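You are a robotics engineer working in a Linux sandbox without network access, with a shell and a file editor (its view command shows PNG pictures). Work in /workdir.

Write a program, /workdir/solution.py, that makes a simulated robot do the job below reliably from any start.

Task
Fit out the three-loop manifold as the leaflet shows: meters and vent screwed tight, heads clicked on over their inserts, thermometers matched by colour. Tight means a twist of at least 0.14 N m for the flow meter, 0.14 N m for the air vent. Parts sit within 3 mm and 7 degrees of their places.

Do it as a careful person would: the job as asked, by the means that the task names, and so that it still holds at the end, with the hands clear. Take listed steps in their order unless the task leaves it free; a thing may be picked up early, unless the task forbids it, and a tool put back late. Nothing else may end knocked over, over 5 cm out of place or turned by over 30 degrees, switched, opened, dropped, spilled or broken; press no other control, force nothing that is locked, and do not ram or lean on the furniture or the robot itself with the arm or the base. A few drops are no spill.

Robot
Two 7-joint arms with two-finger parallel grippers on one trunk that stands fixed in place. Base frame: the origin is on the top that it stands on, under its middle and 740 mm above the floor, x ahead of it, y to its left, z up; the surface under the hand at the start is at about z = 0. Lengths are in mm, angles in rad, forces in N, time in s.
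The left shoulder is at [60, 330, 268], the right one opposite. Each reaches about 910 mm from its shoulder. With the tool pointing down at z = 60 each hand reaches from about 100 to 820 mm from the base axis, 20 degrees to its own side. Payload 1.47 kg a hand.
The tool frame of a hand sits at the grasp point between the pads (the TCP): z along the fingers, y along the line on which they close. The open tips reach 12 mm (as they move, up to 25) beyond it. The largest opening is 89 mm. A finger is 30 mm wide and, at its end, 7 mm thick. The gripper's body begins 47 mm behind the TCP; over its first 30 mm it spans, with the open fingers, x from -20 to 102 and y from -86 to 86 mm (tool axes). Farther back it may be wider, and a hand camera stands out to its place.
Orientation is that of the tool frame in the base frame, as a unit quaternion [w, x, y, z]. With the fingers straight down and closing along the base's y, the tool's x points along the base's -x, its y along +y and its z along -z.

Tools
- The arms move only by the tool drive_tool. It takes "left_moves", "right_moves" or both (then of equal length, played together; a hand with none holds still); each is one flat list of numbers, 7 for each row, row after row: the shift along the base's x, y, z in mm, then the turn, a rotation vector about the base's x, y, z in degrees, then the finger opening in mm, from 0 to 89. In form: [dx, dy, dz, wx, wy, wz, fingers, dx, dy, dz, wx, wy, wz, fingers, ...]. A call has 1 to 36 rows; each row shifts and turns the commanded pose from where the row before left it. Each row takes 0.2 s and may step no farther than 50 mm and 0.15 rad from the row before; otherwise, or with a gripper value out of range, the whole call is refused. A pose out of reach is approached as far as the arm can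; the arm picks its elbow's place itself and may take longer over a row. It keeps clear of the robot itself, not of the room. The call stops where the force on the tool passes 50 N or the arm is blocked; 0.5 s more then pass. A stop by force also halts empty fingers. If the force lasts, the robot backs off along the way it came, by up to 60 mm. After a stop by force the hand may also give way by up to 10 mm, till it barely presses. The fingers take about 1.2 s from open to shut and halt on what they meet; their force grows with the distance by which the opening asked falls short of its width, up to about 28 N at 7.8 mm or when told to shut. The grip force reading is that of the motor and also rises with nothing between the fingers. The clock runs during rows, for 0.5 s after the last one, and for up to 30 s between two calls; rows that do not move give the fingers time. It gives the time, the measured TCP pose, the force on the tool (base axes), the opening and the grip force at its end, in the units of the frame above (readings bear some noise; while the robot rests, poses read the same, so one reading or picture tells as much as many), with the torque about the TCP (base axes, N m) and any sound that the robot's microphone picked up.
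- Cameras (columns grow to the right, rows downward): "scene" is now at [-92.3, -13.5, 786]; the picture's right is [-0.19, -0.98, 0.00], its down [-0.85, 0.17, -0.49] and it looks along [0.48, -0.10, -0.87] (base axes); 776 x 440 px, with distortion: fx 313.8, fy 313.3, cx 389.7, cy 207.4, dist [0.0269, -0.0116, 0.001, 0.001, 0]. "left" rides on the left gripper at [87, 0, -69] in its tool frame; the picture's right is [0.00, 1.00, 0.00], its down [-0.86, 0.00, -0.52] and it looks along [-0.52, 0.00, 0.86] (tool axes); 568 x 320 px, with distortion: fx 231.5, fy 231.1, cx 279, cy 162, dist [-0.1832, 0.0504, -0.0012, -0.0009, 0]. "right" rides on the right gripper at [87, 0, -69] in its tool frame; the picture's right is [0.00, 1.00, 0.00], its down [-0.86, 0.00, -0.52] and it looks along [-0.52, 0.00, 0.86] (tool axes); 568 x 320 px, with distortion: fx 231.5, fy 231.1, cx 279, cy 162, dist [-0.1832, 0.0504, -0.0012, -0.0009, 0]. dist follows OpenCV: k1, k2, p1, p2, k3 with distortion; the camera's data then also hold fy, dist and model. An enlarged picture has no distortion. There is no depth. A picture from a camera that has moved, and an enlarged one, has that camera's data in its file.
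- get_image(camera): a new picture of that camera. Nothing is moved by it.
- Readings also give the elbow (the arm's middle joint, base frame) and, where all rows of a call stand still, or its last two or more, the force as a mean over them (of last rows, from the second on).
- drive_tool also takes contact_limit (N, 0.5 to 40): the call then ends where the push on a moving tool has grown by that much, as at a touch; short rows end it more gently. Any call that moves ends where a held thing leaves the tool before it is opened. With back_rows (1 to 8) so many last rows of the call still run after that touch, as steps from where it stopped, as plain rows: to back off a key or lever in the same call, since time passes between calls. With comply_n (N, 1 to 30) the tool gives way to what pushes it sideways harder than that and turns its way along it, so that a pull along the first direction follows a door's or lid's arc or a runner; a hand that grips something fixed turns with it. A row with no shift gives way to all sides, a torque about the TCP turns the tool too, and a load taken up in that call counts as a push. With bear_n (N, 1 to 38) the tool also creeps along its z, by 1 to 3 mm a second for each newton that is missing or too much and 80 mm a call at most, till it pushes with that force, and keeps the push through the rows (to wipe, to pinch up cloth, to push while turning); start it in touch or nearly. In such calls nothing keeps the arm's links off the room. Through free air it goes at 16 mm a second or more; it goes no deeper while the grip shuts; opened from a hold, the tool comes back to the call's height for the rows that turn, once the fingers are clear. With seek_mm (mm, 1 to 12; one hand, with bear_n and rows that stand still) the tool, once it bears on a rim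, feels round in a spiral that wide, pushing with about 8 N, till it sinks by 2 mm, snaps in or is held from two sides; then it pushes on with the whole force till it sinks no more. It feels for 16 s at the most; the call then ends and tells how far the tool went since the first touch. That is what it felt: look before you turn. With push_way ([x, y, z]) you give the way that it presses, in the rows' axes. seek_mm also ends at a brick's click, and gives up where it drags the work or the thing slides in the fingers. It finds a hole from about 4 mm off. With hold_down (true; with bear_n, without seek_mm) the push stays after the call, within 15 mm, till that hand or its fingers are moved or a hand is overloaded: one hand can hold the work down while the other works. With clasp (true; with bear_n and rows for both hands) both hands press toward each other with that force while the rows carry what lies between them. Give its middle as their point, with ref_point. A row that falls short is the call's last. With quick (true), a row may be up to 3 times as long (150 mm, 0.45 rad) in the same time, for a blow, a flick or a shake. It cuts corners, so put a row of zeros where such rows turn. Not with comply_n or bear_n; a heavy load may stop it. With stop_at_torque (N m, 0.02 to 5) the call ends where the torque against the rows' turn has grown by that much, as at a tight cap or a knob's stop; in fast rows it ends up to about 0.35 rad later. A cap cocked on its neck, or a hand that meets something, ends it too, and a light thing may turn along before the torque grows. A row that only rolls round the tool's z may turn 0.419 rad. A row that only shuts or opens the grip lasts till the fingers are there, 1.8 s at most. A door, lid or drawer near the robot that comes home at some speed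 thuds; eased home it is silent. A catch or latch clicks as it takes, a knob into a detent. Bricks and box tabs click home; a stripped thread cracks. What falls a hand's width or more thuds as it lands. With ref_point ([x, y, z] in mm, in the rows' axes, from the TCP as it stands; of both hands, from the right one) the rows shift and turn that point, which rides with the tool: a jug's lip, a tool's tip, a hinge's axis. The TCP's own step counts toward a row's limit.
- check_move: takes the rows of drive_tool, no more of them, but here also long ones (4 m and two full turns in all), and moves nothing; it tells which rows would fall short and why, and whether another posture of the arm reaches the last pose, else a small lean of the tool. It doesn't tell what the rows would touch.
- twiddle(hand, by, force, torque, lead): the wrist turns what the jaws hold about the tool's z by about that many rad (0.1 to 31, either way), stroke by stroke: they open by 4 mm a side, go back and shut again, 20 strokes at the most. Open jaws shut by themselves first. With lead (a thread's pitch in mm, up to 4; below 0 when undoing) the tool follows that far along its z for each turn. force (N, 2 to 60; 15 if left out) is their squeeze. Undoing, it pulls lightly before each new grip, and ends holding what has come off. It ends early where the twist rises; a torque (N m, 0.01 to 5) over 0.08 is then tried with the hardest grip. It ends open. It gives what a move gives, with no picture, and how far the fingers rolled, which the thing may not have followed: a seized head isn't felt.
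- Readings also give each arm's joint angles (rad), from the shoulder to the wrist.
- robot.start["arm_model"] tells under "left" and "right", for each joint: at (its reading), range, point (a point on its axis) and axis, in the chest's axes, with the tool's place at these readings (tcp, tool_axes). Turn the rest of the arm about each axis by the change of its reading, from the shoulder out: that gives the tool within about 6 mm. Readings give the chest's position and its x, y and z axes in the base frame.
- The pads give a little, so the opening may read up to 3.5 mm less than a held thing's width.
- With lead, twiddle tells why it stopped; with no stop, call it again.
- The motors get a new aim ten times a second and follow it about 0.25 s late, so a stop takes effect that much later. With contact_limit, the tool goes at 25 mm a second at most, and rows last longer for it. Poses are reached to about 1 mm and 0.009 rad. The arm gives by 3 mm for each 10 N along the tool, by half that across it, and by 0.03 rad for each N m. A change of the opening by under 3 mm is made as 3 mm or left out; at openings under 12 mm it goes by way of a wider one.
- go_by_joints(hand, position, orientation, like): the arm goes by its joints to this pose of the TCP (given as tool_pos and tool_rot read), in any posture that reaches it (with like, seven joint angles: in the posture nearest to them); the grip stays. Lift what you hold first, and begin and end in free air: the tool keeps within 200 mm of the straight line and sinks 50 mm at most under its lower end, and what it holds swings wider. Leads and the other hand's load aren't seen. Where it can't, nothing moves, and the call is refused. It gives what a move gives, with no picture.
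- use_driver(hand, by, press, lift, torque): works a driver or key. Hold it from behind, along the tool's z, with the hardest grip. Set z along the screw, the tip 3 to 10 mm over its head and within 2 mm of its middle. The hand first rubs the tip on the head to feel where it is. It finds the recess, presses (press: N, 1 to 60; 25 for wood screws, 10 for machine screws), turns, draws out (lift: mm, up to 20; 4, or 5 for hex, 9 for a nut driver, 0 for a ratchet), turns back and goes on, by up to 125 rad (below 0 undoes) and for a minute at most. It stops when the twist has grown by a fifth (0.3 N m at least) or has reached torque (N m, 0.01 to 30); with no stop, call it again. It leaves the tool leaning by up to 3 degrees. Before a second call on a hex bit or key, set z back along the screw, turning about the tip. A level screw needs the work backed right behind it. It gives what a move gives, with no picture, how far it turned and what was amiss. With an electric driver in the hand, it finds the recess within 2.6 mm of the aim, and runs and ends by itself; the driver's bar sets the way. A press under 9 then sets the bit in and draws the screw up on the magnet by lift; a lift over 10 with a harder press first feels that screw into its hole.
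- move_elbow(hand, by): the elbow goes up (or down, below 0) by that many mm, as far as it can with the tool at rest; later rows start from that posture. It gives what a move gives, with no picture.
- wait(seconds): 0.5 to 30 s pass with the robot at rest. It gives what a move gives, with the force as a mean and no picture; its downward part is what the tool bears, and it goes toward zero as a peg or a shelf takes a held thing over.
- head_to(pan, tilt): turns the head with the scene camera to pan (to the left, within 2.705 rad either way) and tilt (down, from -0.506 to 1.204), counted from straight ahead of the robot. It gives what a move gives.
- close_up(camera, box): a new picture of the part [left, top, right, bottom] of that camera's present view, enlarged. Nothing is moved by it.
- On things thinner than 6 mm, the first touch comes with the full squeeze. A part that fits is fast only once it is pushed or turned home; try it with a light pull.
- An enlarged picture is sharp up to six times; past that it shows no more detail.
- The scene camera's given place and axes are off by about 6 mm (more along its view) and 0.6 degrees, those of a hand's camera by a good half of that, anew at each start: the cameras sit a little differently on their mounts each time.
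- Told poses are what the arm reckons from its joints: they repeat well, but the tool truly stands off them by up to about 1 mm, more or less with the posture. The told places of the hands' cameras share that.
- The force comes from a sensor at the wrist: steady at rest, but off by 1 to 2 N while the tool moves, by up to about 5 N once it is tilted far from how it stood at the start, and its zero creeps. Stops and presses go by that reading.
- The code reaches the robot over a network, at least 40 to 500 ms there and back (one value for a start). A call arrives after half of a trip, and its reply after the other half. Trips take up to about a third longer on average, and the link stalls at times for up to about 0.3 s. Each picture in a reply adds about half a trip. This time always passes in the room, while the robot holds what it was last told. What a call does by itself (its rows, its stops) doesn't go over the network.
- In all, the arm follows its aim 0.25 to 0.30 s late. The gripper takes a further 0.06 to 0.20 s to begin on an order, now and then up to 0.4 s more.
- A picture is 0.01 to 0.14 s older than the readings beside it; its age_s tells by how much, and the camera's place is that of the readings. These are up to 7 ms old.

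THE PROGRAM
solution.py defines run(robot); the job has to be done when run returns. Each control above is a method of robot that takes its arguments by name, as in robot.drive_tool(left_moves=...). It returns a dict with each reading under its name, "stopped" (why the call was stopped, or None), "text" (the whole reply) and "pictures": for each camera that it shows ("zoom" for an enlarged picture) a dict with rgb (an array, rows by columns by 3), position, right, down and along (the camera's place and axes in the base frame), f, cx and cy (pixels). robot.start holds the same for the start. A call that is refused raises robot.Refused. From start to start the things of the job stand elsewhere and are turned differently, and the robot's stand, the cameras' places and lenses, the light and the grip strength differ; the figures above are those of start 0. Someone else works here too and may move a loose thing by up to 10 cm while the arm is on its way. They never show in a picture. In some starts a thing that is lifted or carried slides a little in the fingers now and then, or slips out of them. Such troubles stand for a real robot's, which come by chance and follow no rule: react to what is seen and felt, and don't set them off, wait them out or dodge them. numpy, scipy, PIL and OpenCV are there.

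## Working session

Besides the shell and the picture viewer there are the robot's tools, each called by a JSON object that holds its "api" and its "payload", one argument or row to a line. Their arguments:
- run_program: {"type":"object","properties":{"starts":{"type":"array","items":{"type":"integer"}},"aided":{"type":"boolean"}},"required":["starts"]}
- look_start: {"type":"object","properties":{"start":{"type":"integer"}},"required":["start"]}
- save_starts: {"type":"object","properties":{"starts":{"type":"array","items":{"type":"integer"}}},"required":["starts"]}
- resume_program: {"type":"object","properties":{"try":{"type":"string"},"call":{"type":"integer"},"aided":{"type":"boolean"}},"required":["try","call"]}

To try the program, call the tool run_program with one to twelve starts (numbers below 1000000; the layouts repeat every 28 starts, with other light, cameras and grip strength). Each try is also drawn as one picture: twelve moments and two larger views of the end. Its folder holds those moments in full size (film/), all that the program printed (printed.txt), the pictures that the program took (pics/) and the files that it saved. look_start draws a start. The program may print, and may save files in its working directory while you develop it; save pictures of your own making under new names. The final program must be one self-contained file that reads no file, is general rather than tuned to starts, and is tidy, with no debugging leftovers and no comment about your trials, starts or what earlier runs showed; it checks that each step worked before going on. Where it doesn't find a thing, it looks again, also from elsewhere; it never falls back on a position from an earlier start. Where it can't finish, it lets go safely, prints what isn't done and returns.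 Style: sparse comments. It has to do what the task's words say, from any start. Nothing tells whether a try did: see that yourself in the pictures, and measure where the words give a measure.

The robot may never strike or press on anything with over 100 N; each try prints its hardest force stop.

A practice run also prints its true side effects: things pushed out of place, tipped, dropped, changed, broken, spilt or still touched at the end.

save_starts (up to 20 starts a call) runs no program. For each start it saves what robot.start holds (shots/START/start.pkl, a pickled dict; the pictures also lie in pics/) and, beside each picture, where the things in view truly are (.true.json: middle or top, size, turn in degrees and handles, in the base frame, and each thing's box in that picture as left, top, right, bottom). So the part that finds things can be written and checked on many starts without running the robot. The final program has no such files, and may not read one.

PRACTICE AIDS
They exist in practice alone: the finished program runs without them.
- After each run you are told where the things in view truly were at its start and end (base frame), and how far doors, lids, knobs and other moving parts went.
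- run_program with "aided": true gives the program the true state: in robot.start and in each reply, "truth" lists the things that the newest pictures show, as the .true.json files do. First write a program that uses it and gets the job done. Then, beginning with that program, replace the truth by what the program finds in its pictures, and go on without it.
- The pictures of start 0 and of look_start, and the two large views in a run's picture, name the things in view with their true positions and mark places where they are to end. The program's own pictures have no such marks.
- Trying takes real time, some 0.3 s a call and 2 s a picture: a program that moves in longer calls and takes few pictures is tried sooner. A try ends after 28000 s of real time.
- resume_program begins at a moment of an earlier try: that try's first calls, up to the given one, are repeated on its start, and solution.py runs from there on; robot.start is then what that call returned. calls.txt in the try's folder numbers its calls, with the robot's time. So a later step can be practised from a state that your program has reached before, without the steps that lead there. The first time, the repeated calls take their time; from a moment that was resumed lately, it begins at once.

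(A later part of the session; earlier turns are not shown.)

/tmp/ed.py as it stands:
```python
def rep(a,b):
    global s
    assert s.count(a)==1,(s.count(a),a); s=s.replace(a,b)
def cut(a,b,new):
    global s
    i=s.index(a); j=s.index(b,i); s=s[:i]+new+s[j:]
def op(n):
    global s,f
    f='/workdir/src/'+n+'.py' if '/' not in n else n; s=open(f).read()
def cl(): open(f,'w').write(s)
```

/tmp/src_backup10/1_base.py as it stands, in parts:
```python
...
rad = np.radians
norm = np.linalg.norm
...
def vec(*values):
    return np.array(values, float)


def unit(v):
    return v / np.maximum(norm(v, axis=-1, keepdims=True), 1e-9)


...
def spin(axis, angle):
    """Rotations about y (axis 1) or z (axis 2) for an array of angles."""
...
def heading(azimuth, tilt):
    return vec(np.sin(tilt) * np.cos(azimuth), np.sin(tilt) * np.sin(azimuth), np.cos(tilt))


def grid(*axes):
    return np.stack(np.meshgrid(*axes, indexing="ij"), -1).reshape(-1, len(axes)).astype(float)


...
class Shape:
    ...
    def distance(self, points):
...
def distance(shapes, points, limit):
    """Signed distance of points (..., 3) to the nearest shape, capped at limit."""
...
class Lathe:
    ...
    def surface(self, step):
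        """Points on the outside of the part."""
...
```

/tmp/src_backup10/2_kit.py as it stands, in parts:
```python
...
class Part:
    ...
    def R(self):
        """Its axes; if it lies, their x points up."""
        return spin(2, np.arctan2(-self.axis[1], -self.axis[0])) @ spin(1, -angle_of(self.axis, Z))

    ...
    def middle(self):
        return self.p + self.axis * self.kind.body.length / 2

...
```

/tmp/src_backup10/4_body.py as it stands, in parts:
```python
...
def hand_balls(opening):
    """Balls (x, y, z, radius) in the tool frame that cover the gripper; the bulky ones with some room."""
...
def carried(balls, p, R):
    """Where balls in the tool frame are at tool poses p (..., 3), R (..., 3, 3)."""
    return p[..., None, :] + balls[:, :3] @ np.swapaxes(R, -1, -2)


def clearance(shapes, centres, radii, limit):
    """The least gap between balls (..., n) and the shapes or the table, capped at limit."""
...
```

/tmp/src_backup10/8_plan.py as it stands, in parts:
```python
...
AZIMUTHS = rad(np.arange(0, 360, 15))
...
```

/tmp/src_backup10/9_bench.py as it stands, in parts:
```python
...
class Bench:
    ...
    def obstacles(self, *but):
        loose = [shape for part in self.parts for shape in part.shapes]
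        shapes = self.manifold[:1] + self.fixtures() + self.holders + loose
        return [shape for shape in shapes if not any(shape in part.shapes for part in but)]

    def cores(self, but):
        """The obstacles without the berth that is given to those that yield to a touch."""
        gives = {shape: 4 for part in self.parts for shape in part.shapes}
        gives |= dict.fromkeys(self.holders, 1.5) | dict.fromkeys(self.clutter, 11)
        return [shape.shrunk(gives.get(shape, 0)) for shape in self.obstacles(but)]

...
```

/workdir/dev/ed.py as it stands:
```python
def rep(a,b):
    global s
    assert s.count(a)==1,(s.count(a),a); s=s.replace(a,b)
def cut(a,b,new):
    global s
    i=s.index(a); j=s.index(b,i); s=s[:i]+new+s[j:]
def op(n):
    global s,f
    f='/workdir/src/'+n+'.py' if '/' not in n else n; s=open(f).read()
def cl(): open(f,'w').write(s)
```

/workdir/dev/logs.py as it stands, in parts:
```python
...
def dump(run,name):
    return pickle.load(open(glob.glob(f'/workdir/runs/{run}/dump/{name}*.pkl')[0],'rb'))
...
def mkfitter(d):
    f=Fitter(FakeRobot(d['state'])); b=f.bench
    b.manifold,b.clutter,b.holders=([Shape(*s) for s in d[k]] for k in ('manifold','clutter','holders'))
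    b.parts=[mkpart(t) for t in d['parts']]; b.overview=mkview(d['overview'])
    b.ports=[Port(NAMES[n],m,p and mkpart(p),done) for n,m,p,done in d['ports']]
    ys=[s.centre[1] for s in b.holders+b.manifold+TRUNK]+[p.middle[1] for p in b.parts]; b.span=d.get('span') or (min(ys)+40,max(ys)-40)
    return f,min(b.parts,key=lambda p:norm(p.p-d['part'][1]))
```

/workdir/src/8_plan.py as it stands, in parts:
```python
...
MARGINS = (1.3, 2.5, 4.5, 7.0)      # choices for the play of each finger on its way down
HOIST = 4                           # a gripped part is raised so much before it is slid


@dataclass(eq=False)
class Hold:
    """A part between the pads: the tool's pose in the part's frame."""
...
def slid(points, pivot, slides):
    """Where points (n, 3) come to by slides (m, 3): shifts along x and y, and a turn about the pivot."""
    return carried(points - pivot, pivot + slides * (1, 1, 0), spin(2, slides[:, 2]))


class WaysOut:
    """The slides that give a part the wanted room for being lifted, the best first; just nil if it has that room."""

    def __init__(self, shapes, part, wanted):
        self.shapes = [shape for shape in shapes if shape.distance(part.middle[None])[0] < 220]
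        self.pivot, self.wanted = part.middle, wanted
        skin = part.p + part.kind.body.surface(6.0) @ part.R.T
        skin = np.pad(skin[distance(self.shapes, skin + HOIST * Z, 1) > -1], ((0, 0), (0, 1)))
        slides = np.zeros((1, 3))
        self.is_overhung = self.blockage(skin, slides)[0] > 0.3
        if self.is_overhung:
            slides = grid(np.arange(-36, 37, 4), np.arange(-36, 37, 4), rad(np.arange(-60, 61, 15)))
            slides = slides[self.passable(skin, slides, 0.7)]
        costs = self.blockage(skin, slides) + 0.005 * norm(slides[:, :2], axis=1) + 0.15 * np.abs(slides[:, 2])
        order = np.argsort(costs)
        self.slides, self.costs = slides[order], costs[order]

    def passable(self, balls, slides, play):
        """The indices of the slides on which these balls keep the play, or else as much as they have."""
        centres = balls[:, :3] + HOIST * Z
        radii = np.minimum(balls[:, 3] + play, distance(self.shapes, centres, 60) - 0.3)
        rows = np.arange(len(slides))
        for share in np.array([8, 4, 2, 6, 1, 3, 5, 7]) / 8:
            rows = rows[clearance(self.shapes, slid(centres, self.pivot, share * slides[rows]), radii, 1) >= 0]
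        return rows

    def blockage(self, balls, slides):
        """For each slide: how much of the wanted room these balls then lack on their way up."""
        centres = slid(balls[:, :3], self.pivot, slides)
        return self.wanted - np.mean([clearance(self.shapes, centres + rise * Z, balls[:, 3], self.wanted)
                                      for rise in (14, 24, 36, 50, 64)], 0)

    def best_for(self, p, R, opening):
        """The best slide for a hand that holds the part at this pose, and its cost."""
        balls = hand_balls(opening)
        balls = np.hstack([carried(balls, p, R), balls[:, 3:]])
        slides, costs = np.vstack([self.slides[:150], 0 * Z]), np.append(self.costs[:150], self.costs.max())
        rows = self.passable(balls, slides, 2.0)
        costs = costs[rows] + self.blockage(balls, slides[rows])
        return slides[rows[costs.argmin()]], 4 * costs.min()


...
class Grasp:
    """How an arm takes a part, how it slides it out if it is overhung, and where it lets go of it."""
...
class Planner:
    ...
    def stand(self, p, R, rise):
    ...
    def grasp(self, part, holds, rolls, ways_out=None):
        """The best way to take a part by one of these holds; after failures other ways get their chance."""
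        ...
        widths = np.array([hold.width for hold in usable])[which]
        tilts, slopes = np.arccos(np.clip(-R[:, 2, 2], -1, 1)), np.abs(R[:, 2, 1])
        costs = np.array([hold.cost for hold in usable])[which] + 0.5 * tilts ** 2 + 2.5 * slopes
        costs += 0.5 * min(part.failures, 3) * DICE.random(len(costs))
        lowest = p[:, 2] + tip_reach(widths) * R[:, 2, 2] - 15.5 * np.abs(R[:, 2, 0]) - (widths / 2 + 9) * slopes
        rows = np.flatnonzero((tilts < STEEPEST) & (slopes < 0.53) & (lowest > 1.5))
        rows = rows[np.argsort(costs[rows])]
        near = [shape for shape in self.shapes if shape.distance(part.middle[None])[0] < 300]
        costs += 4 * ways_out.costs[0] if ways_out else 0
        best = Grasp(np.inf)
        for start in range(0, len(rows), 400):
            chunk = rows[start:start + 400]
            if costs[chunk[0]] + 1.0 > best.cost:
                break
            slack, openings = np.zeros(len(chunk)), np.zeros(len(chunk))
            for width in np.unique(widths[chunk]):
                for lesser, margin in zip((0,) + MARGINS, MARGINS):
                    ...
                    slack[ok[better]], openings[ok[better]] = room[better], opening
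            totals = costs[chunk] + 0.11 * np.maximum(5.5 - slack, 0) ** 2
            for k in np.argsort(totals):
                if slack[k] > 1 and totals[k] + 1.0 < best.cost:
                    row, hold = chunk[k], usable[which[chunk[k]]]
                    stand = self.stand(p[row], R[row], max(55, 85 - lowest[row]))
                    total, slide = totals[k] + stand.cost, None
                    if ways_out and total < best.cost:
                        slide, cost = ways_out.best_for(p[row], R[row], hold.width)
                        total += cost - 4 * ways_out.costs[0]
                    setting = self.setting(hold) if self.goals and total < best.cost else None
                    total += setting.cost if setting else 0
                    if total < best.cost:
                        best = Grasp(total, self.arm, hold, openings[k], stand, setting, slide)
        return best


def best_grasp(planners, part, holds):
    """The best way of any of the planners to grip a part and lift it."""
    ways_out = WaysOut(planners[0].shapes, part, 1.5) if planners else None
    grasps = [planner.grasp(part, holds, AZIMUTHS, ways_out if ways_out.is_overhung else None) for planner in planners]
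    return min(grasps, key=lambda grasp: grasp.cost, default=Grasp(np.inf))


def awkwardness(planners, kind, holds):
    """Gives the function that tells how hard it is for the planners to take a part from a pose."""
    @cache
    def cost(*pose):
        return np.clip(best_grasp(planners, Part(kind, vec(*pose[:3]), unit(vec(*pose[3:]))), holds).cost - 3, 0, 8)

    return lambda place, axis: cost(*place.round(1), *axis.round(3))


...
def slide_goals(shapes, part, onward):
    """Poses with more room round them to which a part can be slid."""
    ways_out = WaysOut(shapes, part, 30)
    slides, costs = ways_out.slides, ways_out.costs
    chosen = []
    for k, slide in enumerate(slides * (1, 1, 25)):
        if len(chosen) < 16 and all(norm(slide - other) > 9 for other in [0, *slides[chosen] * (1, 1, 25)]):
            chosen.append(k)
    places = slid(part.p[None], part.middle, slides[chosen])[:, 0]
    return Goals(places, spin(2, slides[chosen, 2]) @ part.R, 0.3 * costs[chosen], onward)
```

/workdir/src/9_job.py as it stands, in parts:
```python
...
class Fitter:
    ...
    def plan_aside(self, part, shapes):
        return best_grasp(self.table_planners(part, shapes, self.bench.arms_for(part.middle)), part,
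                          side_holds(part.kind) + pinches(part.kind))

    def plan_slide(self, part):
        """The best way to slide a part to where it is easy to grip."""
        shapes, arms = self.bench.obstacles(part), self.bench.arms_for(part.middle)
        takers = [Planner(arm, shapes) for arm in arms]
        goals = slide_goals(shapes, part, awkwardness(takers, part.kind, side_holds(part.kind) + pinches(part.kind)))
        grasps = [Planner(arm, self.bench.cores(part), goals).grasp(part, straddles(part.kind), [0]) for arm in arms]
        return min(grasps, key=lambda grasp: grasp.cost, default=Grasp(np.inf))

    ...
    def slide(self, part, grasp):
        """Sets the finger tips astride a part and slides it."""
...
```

```bash
cd /workdir
cat > /tmp/t.py <<'EOF'
exec(open('/workdir/dev/logs.py').read())
np.set_printoptions(suppress=True,precision=2,linewidth=170)
D=dump('037_start65','plan_281'); f,part=mkfitter(D); b=f.bench
shapes=b.obstacles(part); W=WaysOut(shapes,part,1.5)
seen=[]; bf=WaysOut.best_for
def spy(self,p,R,o):
    balls=hand_balls(o); balls=np.hstack([carried(balls,p,R),balls[:,3:]])
    out=[]
    for play in (2.0,1.0):
        rows=self.passable(balls,self.slides,play); hb=self.blockage(balls,self.slides[rows]); k=(self.costs[rows]+hb).argmin()
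        out+=[len(rows),*self.slides[rows[k]],self.costs[rows[k]],hb[k]]
    seen.append([*p,o,np.degrees(np.arctan2(R[0,1],abs(R[1,1]))),np.degrees(np.arccos(-R[2,2])),*out]); return bf(self,p,R,o)
WaysOut.best_for=spy
g=f.plan_aside(part,shapes); seen=np.array(seen); print(len(seen)); print(seen[np.argsort(seen[:,10]+seen[:,11])][:8]); print(seen[np.argsort(seen[:,16]+seen[:,17])][:5])
print(np.c_[W.slides,W.costs][:150:6].T)
EOF
python3 /tmp/t.py
```

```text
22
[[ 286.19 -271.83   48.79   60.    -12.75    1.19   20.      0.     20.      0.26    2.14    0.     22.      0.     20.      0.26    2.14    0.  ]
 [ 286.17 -271.74   49.57   56.     -2.75    1.19   21.      0.     20.      0.26    2.14    0.     26.      0.     24.      0.26    1.32    0.  ]
 [ 286.17 -271.74   49.57   56.     -2.75    1.19   21.      0.     20.      0.26    2.14    0.     26.      0.     24.      0.26    1.32    0.  ]
 [ 286.19 -271.83   48.79   60.    -12.75    1.19   20.      0.     20.      0.26    2.14    0.     22.      0.     20.      0.26    2.14    0.  ]
 [ 290.1  -271.15   50.21   52.      7.25    1.19    6.      0.     20.      0.      2.17    0.      7.      0.     20.      0.      2.17    0.  ]
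 [ 286.13 -271.66   50.26   52.      7.25    1.19   17.      0.     20.      0.      2.17    0.     21.      0.     24.      0.      1.72    0.17]
 [ 286.13 -271.66   50.26   52.      7.25    1.19   17.      0.     20.      0.      2.17    0.     21.      0.     24.      0.      1.72    0.17]
 [ 290.1  -271.15   50.21   52.      7.25    1.19    6.      0.     20.      0.      2.17    0.      7.      0.     20.      0.      2.17    0.  ]]
[[ 286.17 -271.74   49.57   56.     -2.75    1.19   21.      0.     20.      0.26    2.14    0.     26.      0.     24.      0.26    1.32    0.  ]
 [ 286.17 -271.74   49.57   56.     -2.75    1.19   21.      0.     20.      0.26    2.14    0.     26.      0.     24.      0.26    1.32    0.  ]
 [ 286.13 -271.66   50.26   52.      7.25    1.19   17.      0.     20.      0.      2.17    0.     21.      0.     24.      0.      1.72    0.17]
 [ 286.13 -271.66   50.26   52.      7.25    1.19   17.      0.     20.      0.      2.17    0.     21.      0.     24.      0.      1.72    0.17]
 [ 286.19 -271.83   48.79   60.    -12.75    1.19   20.      0.     20.      0.26    2.14    0.     22.      0.     20.      0.26    2.14    0.  ]]
[[-4.   -4.   -4.   -4.    8.    0.   -4.    0.    0.    0.    0.    8.    4.    0.    0.    0.    8.    4.    4.    4.    0.    4.    8.    8.   12.  ]
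 [ 0.   16.    8.    8.   36.    0.   36.   24.   16.   16.   36.   36.   24.   16.    8.    4.   36.    8.    0.    8.    0.   12.   24.    4.   36.  ]
 [ 0.79  0.52  0.52  0.79 -0.26  1.05  0.79  0.52  0.52  0.26  0.79 -0.52  0.26  0.79  0.26  0.26 -0.79  0.79  0.52  1.05  0.26  0.26  0.26  1.05  1.05]
 [ 0.17  0.25  0.33  0.57  0.94  1.56  1.85  2.06  2.24  2.37  2.59  2.79  3.05  3.26  3.52  3.66  3.71  3.83  3.88  3.96  4.09  4.28  4.51  4.77  5.07]]
```

```bash
cd /workdir && sed -i 's/^HOIST = 4 /HOIST = 5 /; s/self.passable(skin, slides, 0.7)/self.passable(skin, slides, 0.5)/; s/self.passable(balls, slides, 2.0)/self.passable(balls, slides, 1.5)/' src/8_plan.py && sed -i 's/for play in (2.0,1.0)/for play in (1.5,0.5)/' /tmp/t.py && echo "print(g.cost,g.stand.p,g.slide,g.opening,g.hold.width,g.hold.cost)" >> /tmp/t.py && python3 /tmp/t.py
```

```text
15
[[ 286.17 -271.96   50.58   50.     17.25    1.19   27.      4.    -28.      0.      0.14    0.     41.      0.    -28.      0.      0.14    0.  ]
 [ 286.17 -271.96   50.58   50.     17.25    1.19   27.      4.    -28.      0.      0.14    0.     41.      0.    -28.      0.      0.14    0.  ]
 [ 286.07 -272.02   37.79   60.    -12.75    1.19    3.     -4.    -12.      0.26    1.19    0.      3.     -4.    -12.      0.26    1.19    0.  ]
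 [ 286.07 -272.02   37.79   60.    -12.75    1.19    3.     -4.    -12.      0.26    1.19    0.      3.     -4.    -12.      0.26    1.19    0.  ]
 [ 286.17 -271.74   49.57   56.     -2.75    1.19   34.      0.     24.      0.26    1.32    0.     40.      0.    -16.      0.26    1.15    0.  ]
 [ 286.19 -271.83   48.79   60.    -12.75    1.19   30.      0.     20.      0.26    2.14    0.     45.     -4.     24.      0.26    0.73    0.  ]
 [ 286.19 -271.83   48.79   60.    -12.75    1.19   30.      0.     20.      0.26    2.14    0.     45.     -4.     24.      0.26    0.73    0.  ]
 [ 290.1  -271.15   50.21   52.      7.25    1.19    9.      0.     20.      0.      2.17    0.     19.      0.    -24.      0.26    0.57    0.  ]]
[[ 286.17 -271.96   50.58   50.     17.25    1.19   27.      4.    -28.      0.      0.14    0.     41.      0.    -28.      0.      0.14    0.  ]
 [ 286.17 -271.96   50.58   50.     17.25    1.19   27.      4.    -28.      0.      0.14    0.     41.      0.    -28.      0.      0.14    0.  ]
 [ 290.1  -271.15   50.21   52.      7.25    1.19    9.      0.     20.      0.      2.17    0.     19.      0.    -24.      0.26    0.57    0.  ]
 [ 290.1  -271.15   50.21   52.      7.25    1.19    9.      0.     20.      0.      2.17    0.     19.      0.    -24.      0.26    0.57    0.  ]
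 [ 286.19 -271.83   48.79   60.    -12.75    1.19   30.      0.     20.      0.26    2.14    0.     45.     -4.     24.      0.26    0.73    0.  ]]
[[  0.     4.     0.    -4.     4.     0.    -4.    -4.     4.    12.     4.     8.     0.    12.     4.     4.     0.    -4.    -4.    16.    -4.     0.     8.
   12.     4.  ]
 [-28.   -32.    36.   -12.   -24.   -12.    28.    24.   -32.   -32.   -20.   -36.   -24.   -32.   -36.   -32.   -12.    -4.   -12.   -32.   -24.    28.   -20.
  -36.   -24.  ]
 [  0.     0.     0.     0.79   0.52   1.05   0.52   0.52   0.52   0.52   1.05   0.52   1.05   0.79   0.79   1.05   0.79   0.52   0.52   0.52   0.26   0.     1.05
    0.26   0.  ]
 [  0.14   0.16   0.18   0.18   0.2    0.22   0.22   0.24   0.24   0.25   0.26   0.26   0.28   0.29   0.3    0.32   0.37   0.39   0.43   0.49   0.56   0.59   0.68
    0.77   0.86]]
5.286745429773869 [ 286.17 -271.96   50.58] [  4. -28.   0.] 52.6 50 1.5619091268057794
```

```bash
cd /workdir && cat > /tmp/e.py <<'EOF'
exec(open('/workdir/dev/ed.py').read())
op('8_plan')
cut('class WaysOut:','''@dataclass
class Stand:''','''class WaysOut:
    """The slides that give an overhung part the wanted room for being lifted, the best first, with their costs."""

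    def __init__(self, shapes, part, wanted):
        self.shapes = [shape for shape in shapes if shape.distance(part.middle[None])[0] < 220]
        self.pivot, self.wanted = part.middle, wanted
        skin = np.pad(part.p + part.kind.body.surface(6.0) @ part.R.T, ((0, 0), (0, 1)))
        slides = np.zeros((1, 3))
        is_in_holder = distance(self.shapes, skin[:, :3], 1).min() < -6
        self.is_overhung = not is_in_holder and self.blockage(skin, slides)[0] > 1.2
        if self.is_overhung:
            slides = grid(np.arange(-36, 37, 4), np.arange(-36, 37, 4), rad(np.arange(-60, 61, 15)))
            slides = slides[self.passable(skin, slides, 0.5)]
        costs = self.blockage(skin, slides) + 0.02 * norm(slides[:, :2], axis=1) + 0.6 * np.abs(slides[:, 2])
        order = np.argsort(costs)
        self.slides, self.costs = slides[order], costs[order]

    def passable(self, balls, slides, play):
        """The indices of the slides on which these balls keep the play, or else as much as they have."""
        centres = balls[:, :3] + HOIST * Z
        at_start = np.minimum(distance(self.shapes, centres, 60), centres[:, 2])
        radii = np.minimum(balls[:, 3] + play, at_start - 0.3)
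        rows = np.arange(len(slides))
        for share in vec(8, 4, 2, 6, 1, 3, 5, 7) / 8:
            rows = rows[clearance(self.shapes, slid(centres, self.pivot, share * slides[rows]), radii, 1) >= 0]
        return rows

    def blockage(self, balls, slides):
        """For each slide: the cost of the room that these balls then lack on their way up."""
        centres = slid(balls[:, :3], self.pivot, slides)
        return 0.8 * sum(self.wanted - clearance(self.shapes, centres + rise * Z, balls[:, 3], self.wanted)
                         for rise in (14, 24, 36, 50, 64))

    def best_for(self, p, R, opening):
        """The best slide for a hand that holds the part at this pose, and what it costs more than the best of all."""
        balls = hand_balls(opening)
        balls = np.hstack([carried(balls, p, R), balls[:, 3:]])
        slides, costs = np.vstack([self.slides[:150], 0 * Z]), np.append(self.costs[:150], self.costs[-1])
        rows = self.passable(balls, slides, 1.5)
        costs = costs[rows] + self.blockage(balls, slides[rows])
        return slides[rows[costs.argmin()]], costs.min() - self.costs[0]


''')
rep("costs += 4 * ways_out.costs[0] if ways_out else 0","costs += ways_out.costs[0] if ways_out else 0")
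rep('''                        slide, cost = ways_out.best_for(p[row], R[row], hold.width)
                        total += cost - 4 * ways_out.costs[0]
''','''                        slide, extra = ways_out.best_for(p[row], R[row], hold.width)
                        total += extra
''')
rep("0.3 * costs[chosen], onward)","0.075 * costs[chosen], onward)")
cut('def best_grasp(','def awkwardness','''def best_grasp(planners, part, holds):
    """The best way for any of the planners to grip a part and lift it."""
    if not planners:
        return Grasp(np.inf)
    ways_out = WaysOut(planners[0].shapes, part, 1.5)
    grasps = [planner.grasp(part, holds, AZIMUTHS, ways_out if ways_out.is_overhung else None) for planner in planners]
    return min(grasps, key=lambda grasp: grasp.cost)


''')
cl()
EOF
python3 /tmp/e.py && cat > /tmp/t.py <<'EOF'
exec(open('/workdir/dev/logs.py').read())
np.set_printoptions(suppress=True,precision=1,linewidth=170)
D=dump('037_start65','plan_281'); rng=np.random.default_rng(0)
for i in range(14):
    f,part=mkfitter(D); b=f.bench
    m=vec(285,-273,28)+vec(*rng.normal(0,1.2,2),0); ax=spin(2,rng.normal(0,.05))@unit(vec(-.56,-.83,0))
    if i>=12: m,ax=vec(303,-261,28),heading(rad(-142+(i-12)*8),np.pi/2)
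    p=replace(part,p=m-30*ax,axis=ax); b.parts[b.parts.index(part)]=p
    t=time.time(); g=f.plan_aside(p,b.obstacles(p)); s=''
    if g.cost>17: s=f'tight {f.plan_aside(p,b.cores(p)).cost:.1f} slide {f.plan_slide(p).cost:.1f}'
    print(m,round(g.cost,1),f'{time.time()-t:.0f}s',g.arm and (g.arm.hand,g.hold.width,g.opening,g.stand.p,round(np.degrees(np.arctan2(g.stand.R[0,1],abs(g.stand.R[1,1])))),g.slide),s)
EOF
python3 /tmp/t.py | sed 's/np.float64//g; s/array//g'
```

```text
[ 285.2 -273.2   28. ] 4.9 10s ('left', 52, (61.0), ([ 289.1, -272.3,   50.3]), 8, ([  0. , -24. ,   0.3])) 
[ 285.1 -273.6   28. ] 4.9 11s ('left', 52, (61.0), ([ 289.1, -272.8,   50.3]), 7, ([  0. , -20. ,   0.3])) 
[ 286.6 -271.9   28. ] 10.0 12s ('left', 56, (70.0), ([ 286.6, -271.6,   49.6]), -6, ([ 0. , 24. ,  0.3])) 
[ 283.5 -273.7   28. ] 7.9 10s ('left', 60, (65.0), ([ 287.4, -274.5,   45.8]), -14, ([ 0. , 24. ,  0.5])) 
[ 282.2 -273.3   28. ] 9.8 9s ('left', 52, (61.0), ([ 290.2, -272.6,   50.3]), 2, ([ 0. , 16. ,  0.3])) 
[ 284.1 -273.7   28. ] 44.1 26s ('left', 52, (61.0), ([ 292.1, -272.6,   50.3]), 5, ([0., 0., 0.])) tight 44.1 slide 9.9
[ 285.5 -271.7   28. ] 5.5 9s ('left', 50, (59.0), ([ 289.3, -270.7,   50.6]), 16, ([  0., -28.,   0.])) 
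[ 286.6 -273.8   28. ] 5.8 11s ('left', 50, (52.6), ([ 290.5, -272.6,   50.6]), 17, ([  0., -28.,   0.])) 
[ 286.1 -272.9   28. ] 10.0 10s ('left', 56, (65.0), ([ 286.1, -272.6,   49.6]), -6, ([ 0. , 24. ,  0.3])) 
[ 283.9 -273.5   28. ] 5.6 10s ('left', 56, (65.0), ([ 283.9, -273.3,   49.6]), -3, ([  0. , -16. ,   0.3])) 
[ 283.8 -273.3   28. ] 50.4 23s ('left', 52, (61.0), ([ 291.7, -272.2,   50.3]), 6, ([0., 0., 0.])) tight 50.4 slide 10.0
[ 285.6 -272.7   28. ] 5.6 11s ('left', 50, (55.0), ([ 289.5, -271.6,   50.6]), 17, ([  0., -28.,   0.])) 
[ 303. -261.   28.] inf 7s None tight inf slide inf
[ 303. -261.   28.] 52.0 20s ('left', 50, (59.0), ([ 291. , -257.9,   48.5]), 5, ([0., 0., 0.])) tight 52.0 slide inf
```

```bash
cd /workdir; ls; ls src dev; wc -l src/* solution.py; cmp solution.py /tmp/final_v2.py && echo same; diff -r src /tmp/src_backup10 | head -300
```

```text
dev
mont.py
pics
runs
shots
solution.py
src
start0
tab.py
dev:
base0.py
build.py
calib.py
col0.py
collect.py
data.py
dbg.py
dims.py
ed.py
evalcarry.py
evalclutter.py
evaldumps.py
evalfind.py
evalhold.py
evalover.py
evalplan.py
evalports.py
evalstuck.py
exp0.py
find0.py
fitman.py
fitman2.py
harness.py
kin0.py
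label.py
labels.pkl
logs.py
mk.sh
monte.py
over.py
plotcarry.py
ringt.py
selfcol.py
show.py
showhold.py
slips.py
sum.py
top.py
tri.py
util.py

src:
1_base.py
2_kit.py
3_view.py
4_body.py
5_motion.py
6_scene.py
7_find.py
8_plan.py
9_bench.py
9_job.py
   262 src/1_base.py
    75 src/2_kit.py
   198 src/3_view.py
   130 src/4_body.py
   381 src/5_motion.py
   122 src/6_scene.py
   212 src/7_find.py
   334 src/8_plan.py
   246 src/9_bench.py
   372 src/9_job.py
  2305 solution.py
  4637 total
same
diff -r src/8_plan.py /tmp/src_backup10/8_plan.py
9d8
< HOIST = 5                           # a gripped part is raised so much before it is slid
124,171d122
< def slid(points, pivot, slides):
<     """Where points (n, 3) come to by slides (m, 3): shifts along x and y, and a turn about the pivot."""
<     return carried(points - pivot, pivot + slides * (1, 1, 0), spin(2, slides[:, 2]))
< 
< 
< class WaysOut:
<     """The slides that give an overhung part the wanted room for being lifted, the best first, with their costs."""
< 
<     def __init__(self, shapes, part, wanted):
<         self.shapes = [shape for shape in shapes if shape.distance(part.middle[None])[0] < 220]
<         self.pivot, self.wanted = part.middle, wanted
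<         skin = np.pad(part.p + part.kind.body.surface(6.0) @ part.R.T, ((0, 0), (0, 1)))
<         slides = np.zeros((1, 3))
<         is_in_holder = distance(self.shapes, skin[:, :3], 1).min() < -6
<         self.is_overhung = not is_in_holder and self.blockage(skin, slides)[0] > 1.2
<         if self.is_overhung:
<             slides = grid(np.arange(-36, 37, 4), np.arange(-36, 37, 4), rad(np.arange(-60, 61, 15)))
<             slides = slides[self.passable(skin, slides, 0.5)]
<         costs = self.blockage(skin, slides) + 0.02 * norm(slides[:, :2], axis=1) + 0.6 * np.abs(slides[:, 2])
<         order = np.argsort(costs)
<         self.slides, self.costs = slides[order], costs[order]
< 
<     def passable(self, balls, slides, play):
<         """The indices of the slides on which these balls keep the play, or else as much as they have."""
<         centres = balls[:, :3] + HOIST * Z
<         at_start = np.minimum(distance(self.shapes, centres, 60), centres[:, 2])
<         radii = np.minimum(balls[:, 3] + play, at_start - 0.3)
<         rows = np.arange(len(slides))
<         for share in vec(8, 4, 2, 6, 1, 3, 5, 7) / 8:
<             rows = rows[clearance(self.shapes, slid(centres, self.pivot, share * slides[rows]), radii, 1) >= 0]
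<         return rows
< 
<     def blockage(self, balls, slides):
<         """For each slide: the cost of the room that these balls then lack on their way up."""
<         centres = slid(balls[:, :3], self.pivot, slides)
<         return 0.8 * sum(self.wanted - clearance(self.shapes, centres + rise * Z, balls[:, 3], self.wanted)
<                          for rise in (14, 24, 36, 50, 64))
< 
<     def best_for(self, p, R, opening):
<         """The best slide for a hand that holds the part at this pose, and what it costs more than the best of all."""
<         balls = hand_balls(opening)
<         balls = np.hstack([carried(balls, p, R), balls[:, 3:]])
<         slides, costs = np.vstack([self.slides[:150], 0 * Z]), np.append(self.costs[:150], self.costs[-1])
<         rows = self.passable(balls, slides, 1.5)
<         costs = costs[rows] + self.blockage(balls, slides[rows])
<         return slides[rows[costs.argmin()]], costs.min() - self.costs[0]
< 
< 
184c135
<     """How an arm takes a part, how it slides it out if it is overhung, and where it lets go of it."""
---
>     """How an arm takes a part, and where it lets go of it."""
191d141
<     slide: np.ndarray = None
240c190
<     def grasp(self, part, holds, rolls, ways_out=None):
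---
>     def grasp(self, part, holds, rolls):
258d207
<         costs += ways_out.costs[0] if ways_out else 0
280,283c229
<                     total, slide = totals[k] + stand.cost, None
<                     if ways_out and total < best.cost:
<                         slide, extra = ways_out.best_for(p[row], R[row], hold.width)
<                         total += extra
---
>                     total = totals[k] + stand.cost
287c233
<                         best = Grasp(total, self.arm, hold, openings[k], stand, setting, slide)
---
>                         best = Grasp(total, self.arm, hold, openings[k], stand, setting)
291,297c237,239
< def best_grasp(planners, part, holds):
<     """The best way for any of the planners to grip a part and lift it."""
<     if not planners:
<         return Grasp(np.inf)
<     ways_out = WaysOut(planners[0].shapes, part, 1.5)
<     grasps = [planner.grasp(part, holds, AZIMUTHS, ways_out if ways_out.is_overhung else None) for planner in planners]
<     return min(grasps, key=lambda grasp: grasp.cost)
---
> def best_grasp(planners, part, holds, rolls=AZIMUTHS):
>     grasps = [planner.grasp(part, holds, rolls) for planner in planners]
>     return min(grasps, key=lambda grasp: grasp.cost, default=Grasp(np.inf))
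324a267,294
> def slid(points, pivot, slides):
>     """Where points (n, 3) come to by slides (m, 3): shifts along x and y, and a turn about the pivot."""
>     return carried(points - pivot, pivot + slides * (1, 1, 0), spin(2, slides[:, 2]))
> 
> 
> def ways_out(shapes, part, hand, wanted):
>     """Slides that give a part and the hand's balls the wanted room for being lifted, the best first, with costs."""
>     skin = part.p + part.kind.body.surface(7.0) @ part.R.T
>     balls = np.vstack([np.pad(skin, ((0, 0), (0, 1))), hand])
>     near = [shape for shape in shapes if shape.distance(part.middle[None])[0] < 160]
> 
>     def lack(slides, rise, wanted):
>         return wanted - clearance(near, slid(balls[:, :3], part.middle, slides) + rise * Z, balls[:, 3], wanted)
> 
>     def blockage(slides):
>         return np.mean([lack(slides, rise, wanted) for rise in (14, 24, 36, 50, 64)], 0)
> 
>     slides = np.zeros((1, 3))
>     if blockage(slides)[0] > 0.3:
>         slides = grid(np.arange(-36, 37, 4), np.arange(-36, 37, 4), rad(np.arange(-60, 61, 15)))
>         least = lack(0 * slides[:1], 3, 0.5) + 1
>         for share in (1, 0.5, 0.25, 0.75):
>             slides = slides[lack(share * slides, 3, 0.5) < least]
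>     costs = blockage(slides) + 0.02 * norm(slides[:, :2], axis=1) + 0.5 * np.abs(slides[:, 2])
>     order = np.argsort(costs)
>     return slides[order], costs[order]
> 
> 
327,328c297
<     ways_out = WaysOut(shapes, part, 30)
<     slides, costs = ways_out.slides, ways_out.costs
---
>     slides, costs = ways_out(shapes, part, np.zeros((0, 4)), 30)
334c303
<     return Goals(places, spin(2, slides[chosen, 2]) @ part.R, 0.075 * costs[chosen], onward)
---
>     return Goals(places, spin(2, slides[chosen, 2]) @ part.R, 0.3 * costs[chosen], onward)
diff -r src/9_job.py /tmp/src_backup10/9_job.py
121,122c121,122
<         grasps = [Planner(arm, self.bench.cores(part), goals).grasp(part, straddles(part.kind), [0]) for arm in arms]
<         return min(grasps, key=lambda grasp: grasp.cost, default=Grasp(np.inf))
---
>         sliders = [Planner(arm, self.bench.cores(part), goals) for arm in arms]
>         return best_grasp(sliders, part, straddles(part.kind), rolls=[0])
168c168,169
<         seen = refine(part, [arm.view(part.middle, 55)], bench.obstacles(part))
---
>         shapes = bench.obstacles(part)
>         seen = refine(part, [arm.view(part.middle, 55)], shapes)
186,189c187,188
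<         if grasp.slide is not None and not self.ease_out(arm, part, grasp.slide):
<             arm.missed.append(stand)
<             self.lower(arm, vec(*arm.pose[0][:2], p[2] - 2))
<             raise Trouble("it is caught under something")
---
>         if distance(bench.holders, part.p + 3 * part.axis, 1) > 0:
>             self.ease_out(arm, part, shapes)
192,193c191,192
<     def ease_out(self, arm, part, slide):
<         """Slides a gripped part out from under what overhangs it and raises it; tells whether it came free."""
---
>     def ease_out(self, arm, part, shapes):
>         """Slides a gripped part out from under what overhangs it."""
195,198c194,202
<         arm.glide(p + HOIST * Z, step=1.5, contact_limit=4)
<         arm.glide(slid(p[None], part.middle, slide[None])[0, 0] + HOIST * Z, spin(2, slide[2]) @ R, step=3,
<                   contact_limit=6)
<         return not arm.glide(arm.pose[0] + 45 * way_up(arm.pose[1]), step=3, contact_limit=6)
---
>         fingers = hand_balls(arm.gap)[::2]
>         slides, _ = ways_out(shapes, part, np.hstack([carried(fingers, p, R), fingers[:, 3:]]), 1.5)
>         for slide in slides[:6]:
>             pose = slid(p[None], part.middle, slide[None])[0, 0] + 3 * Z, spin(2, slide[2]) @ R
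>             if not slide.any():
>                 break
>             if arm.can_drive(arm.rows_to(*pose)):
>                 arm.glide(*pose, step=3, contact_limit=8)
>                 break
```

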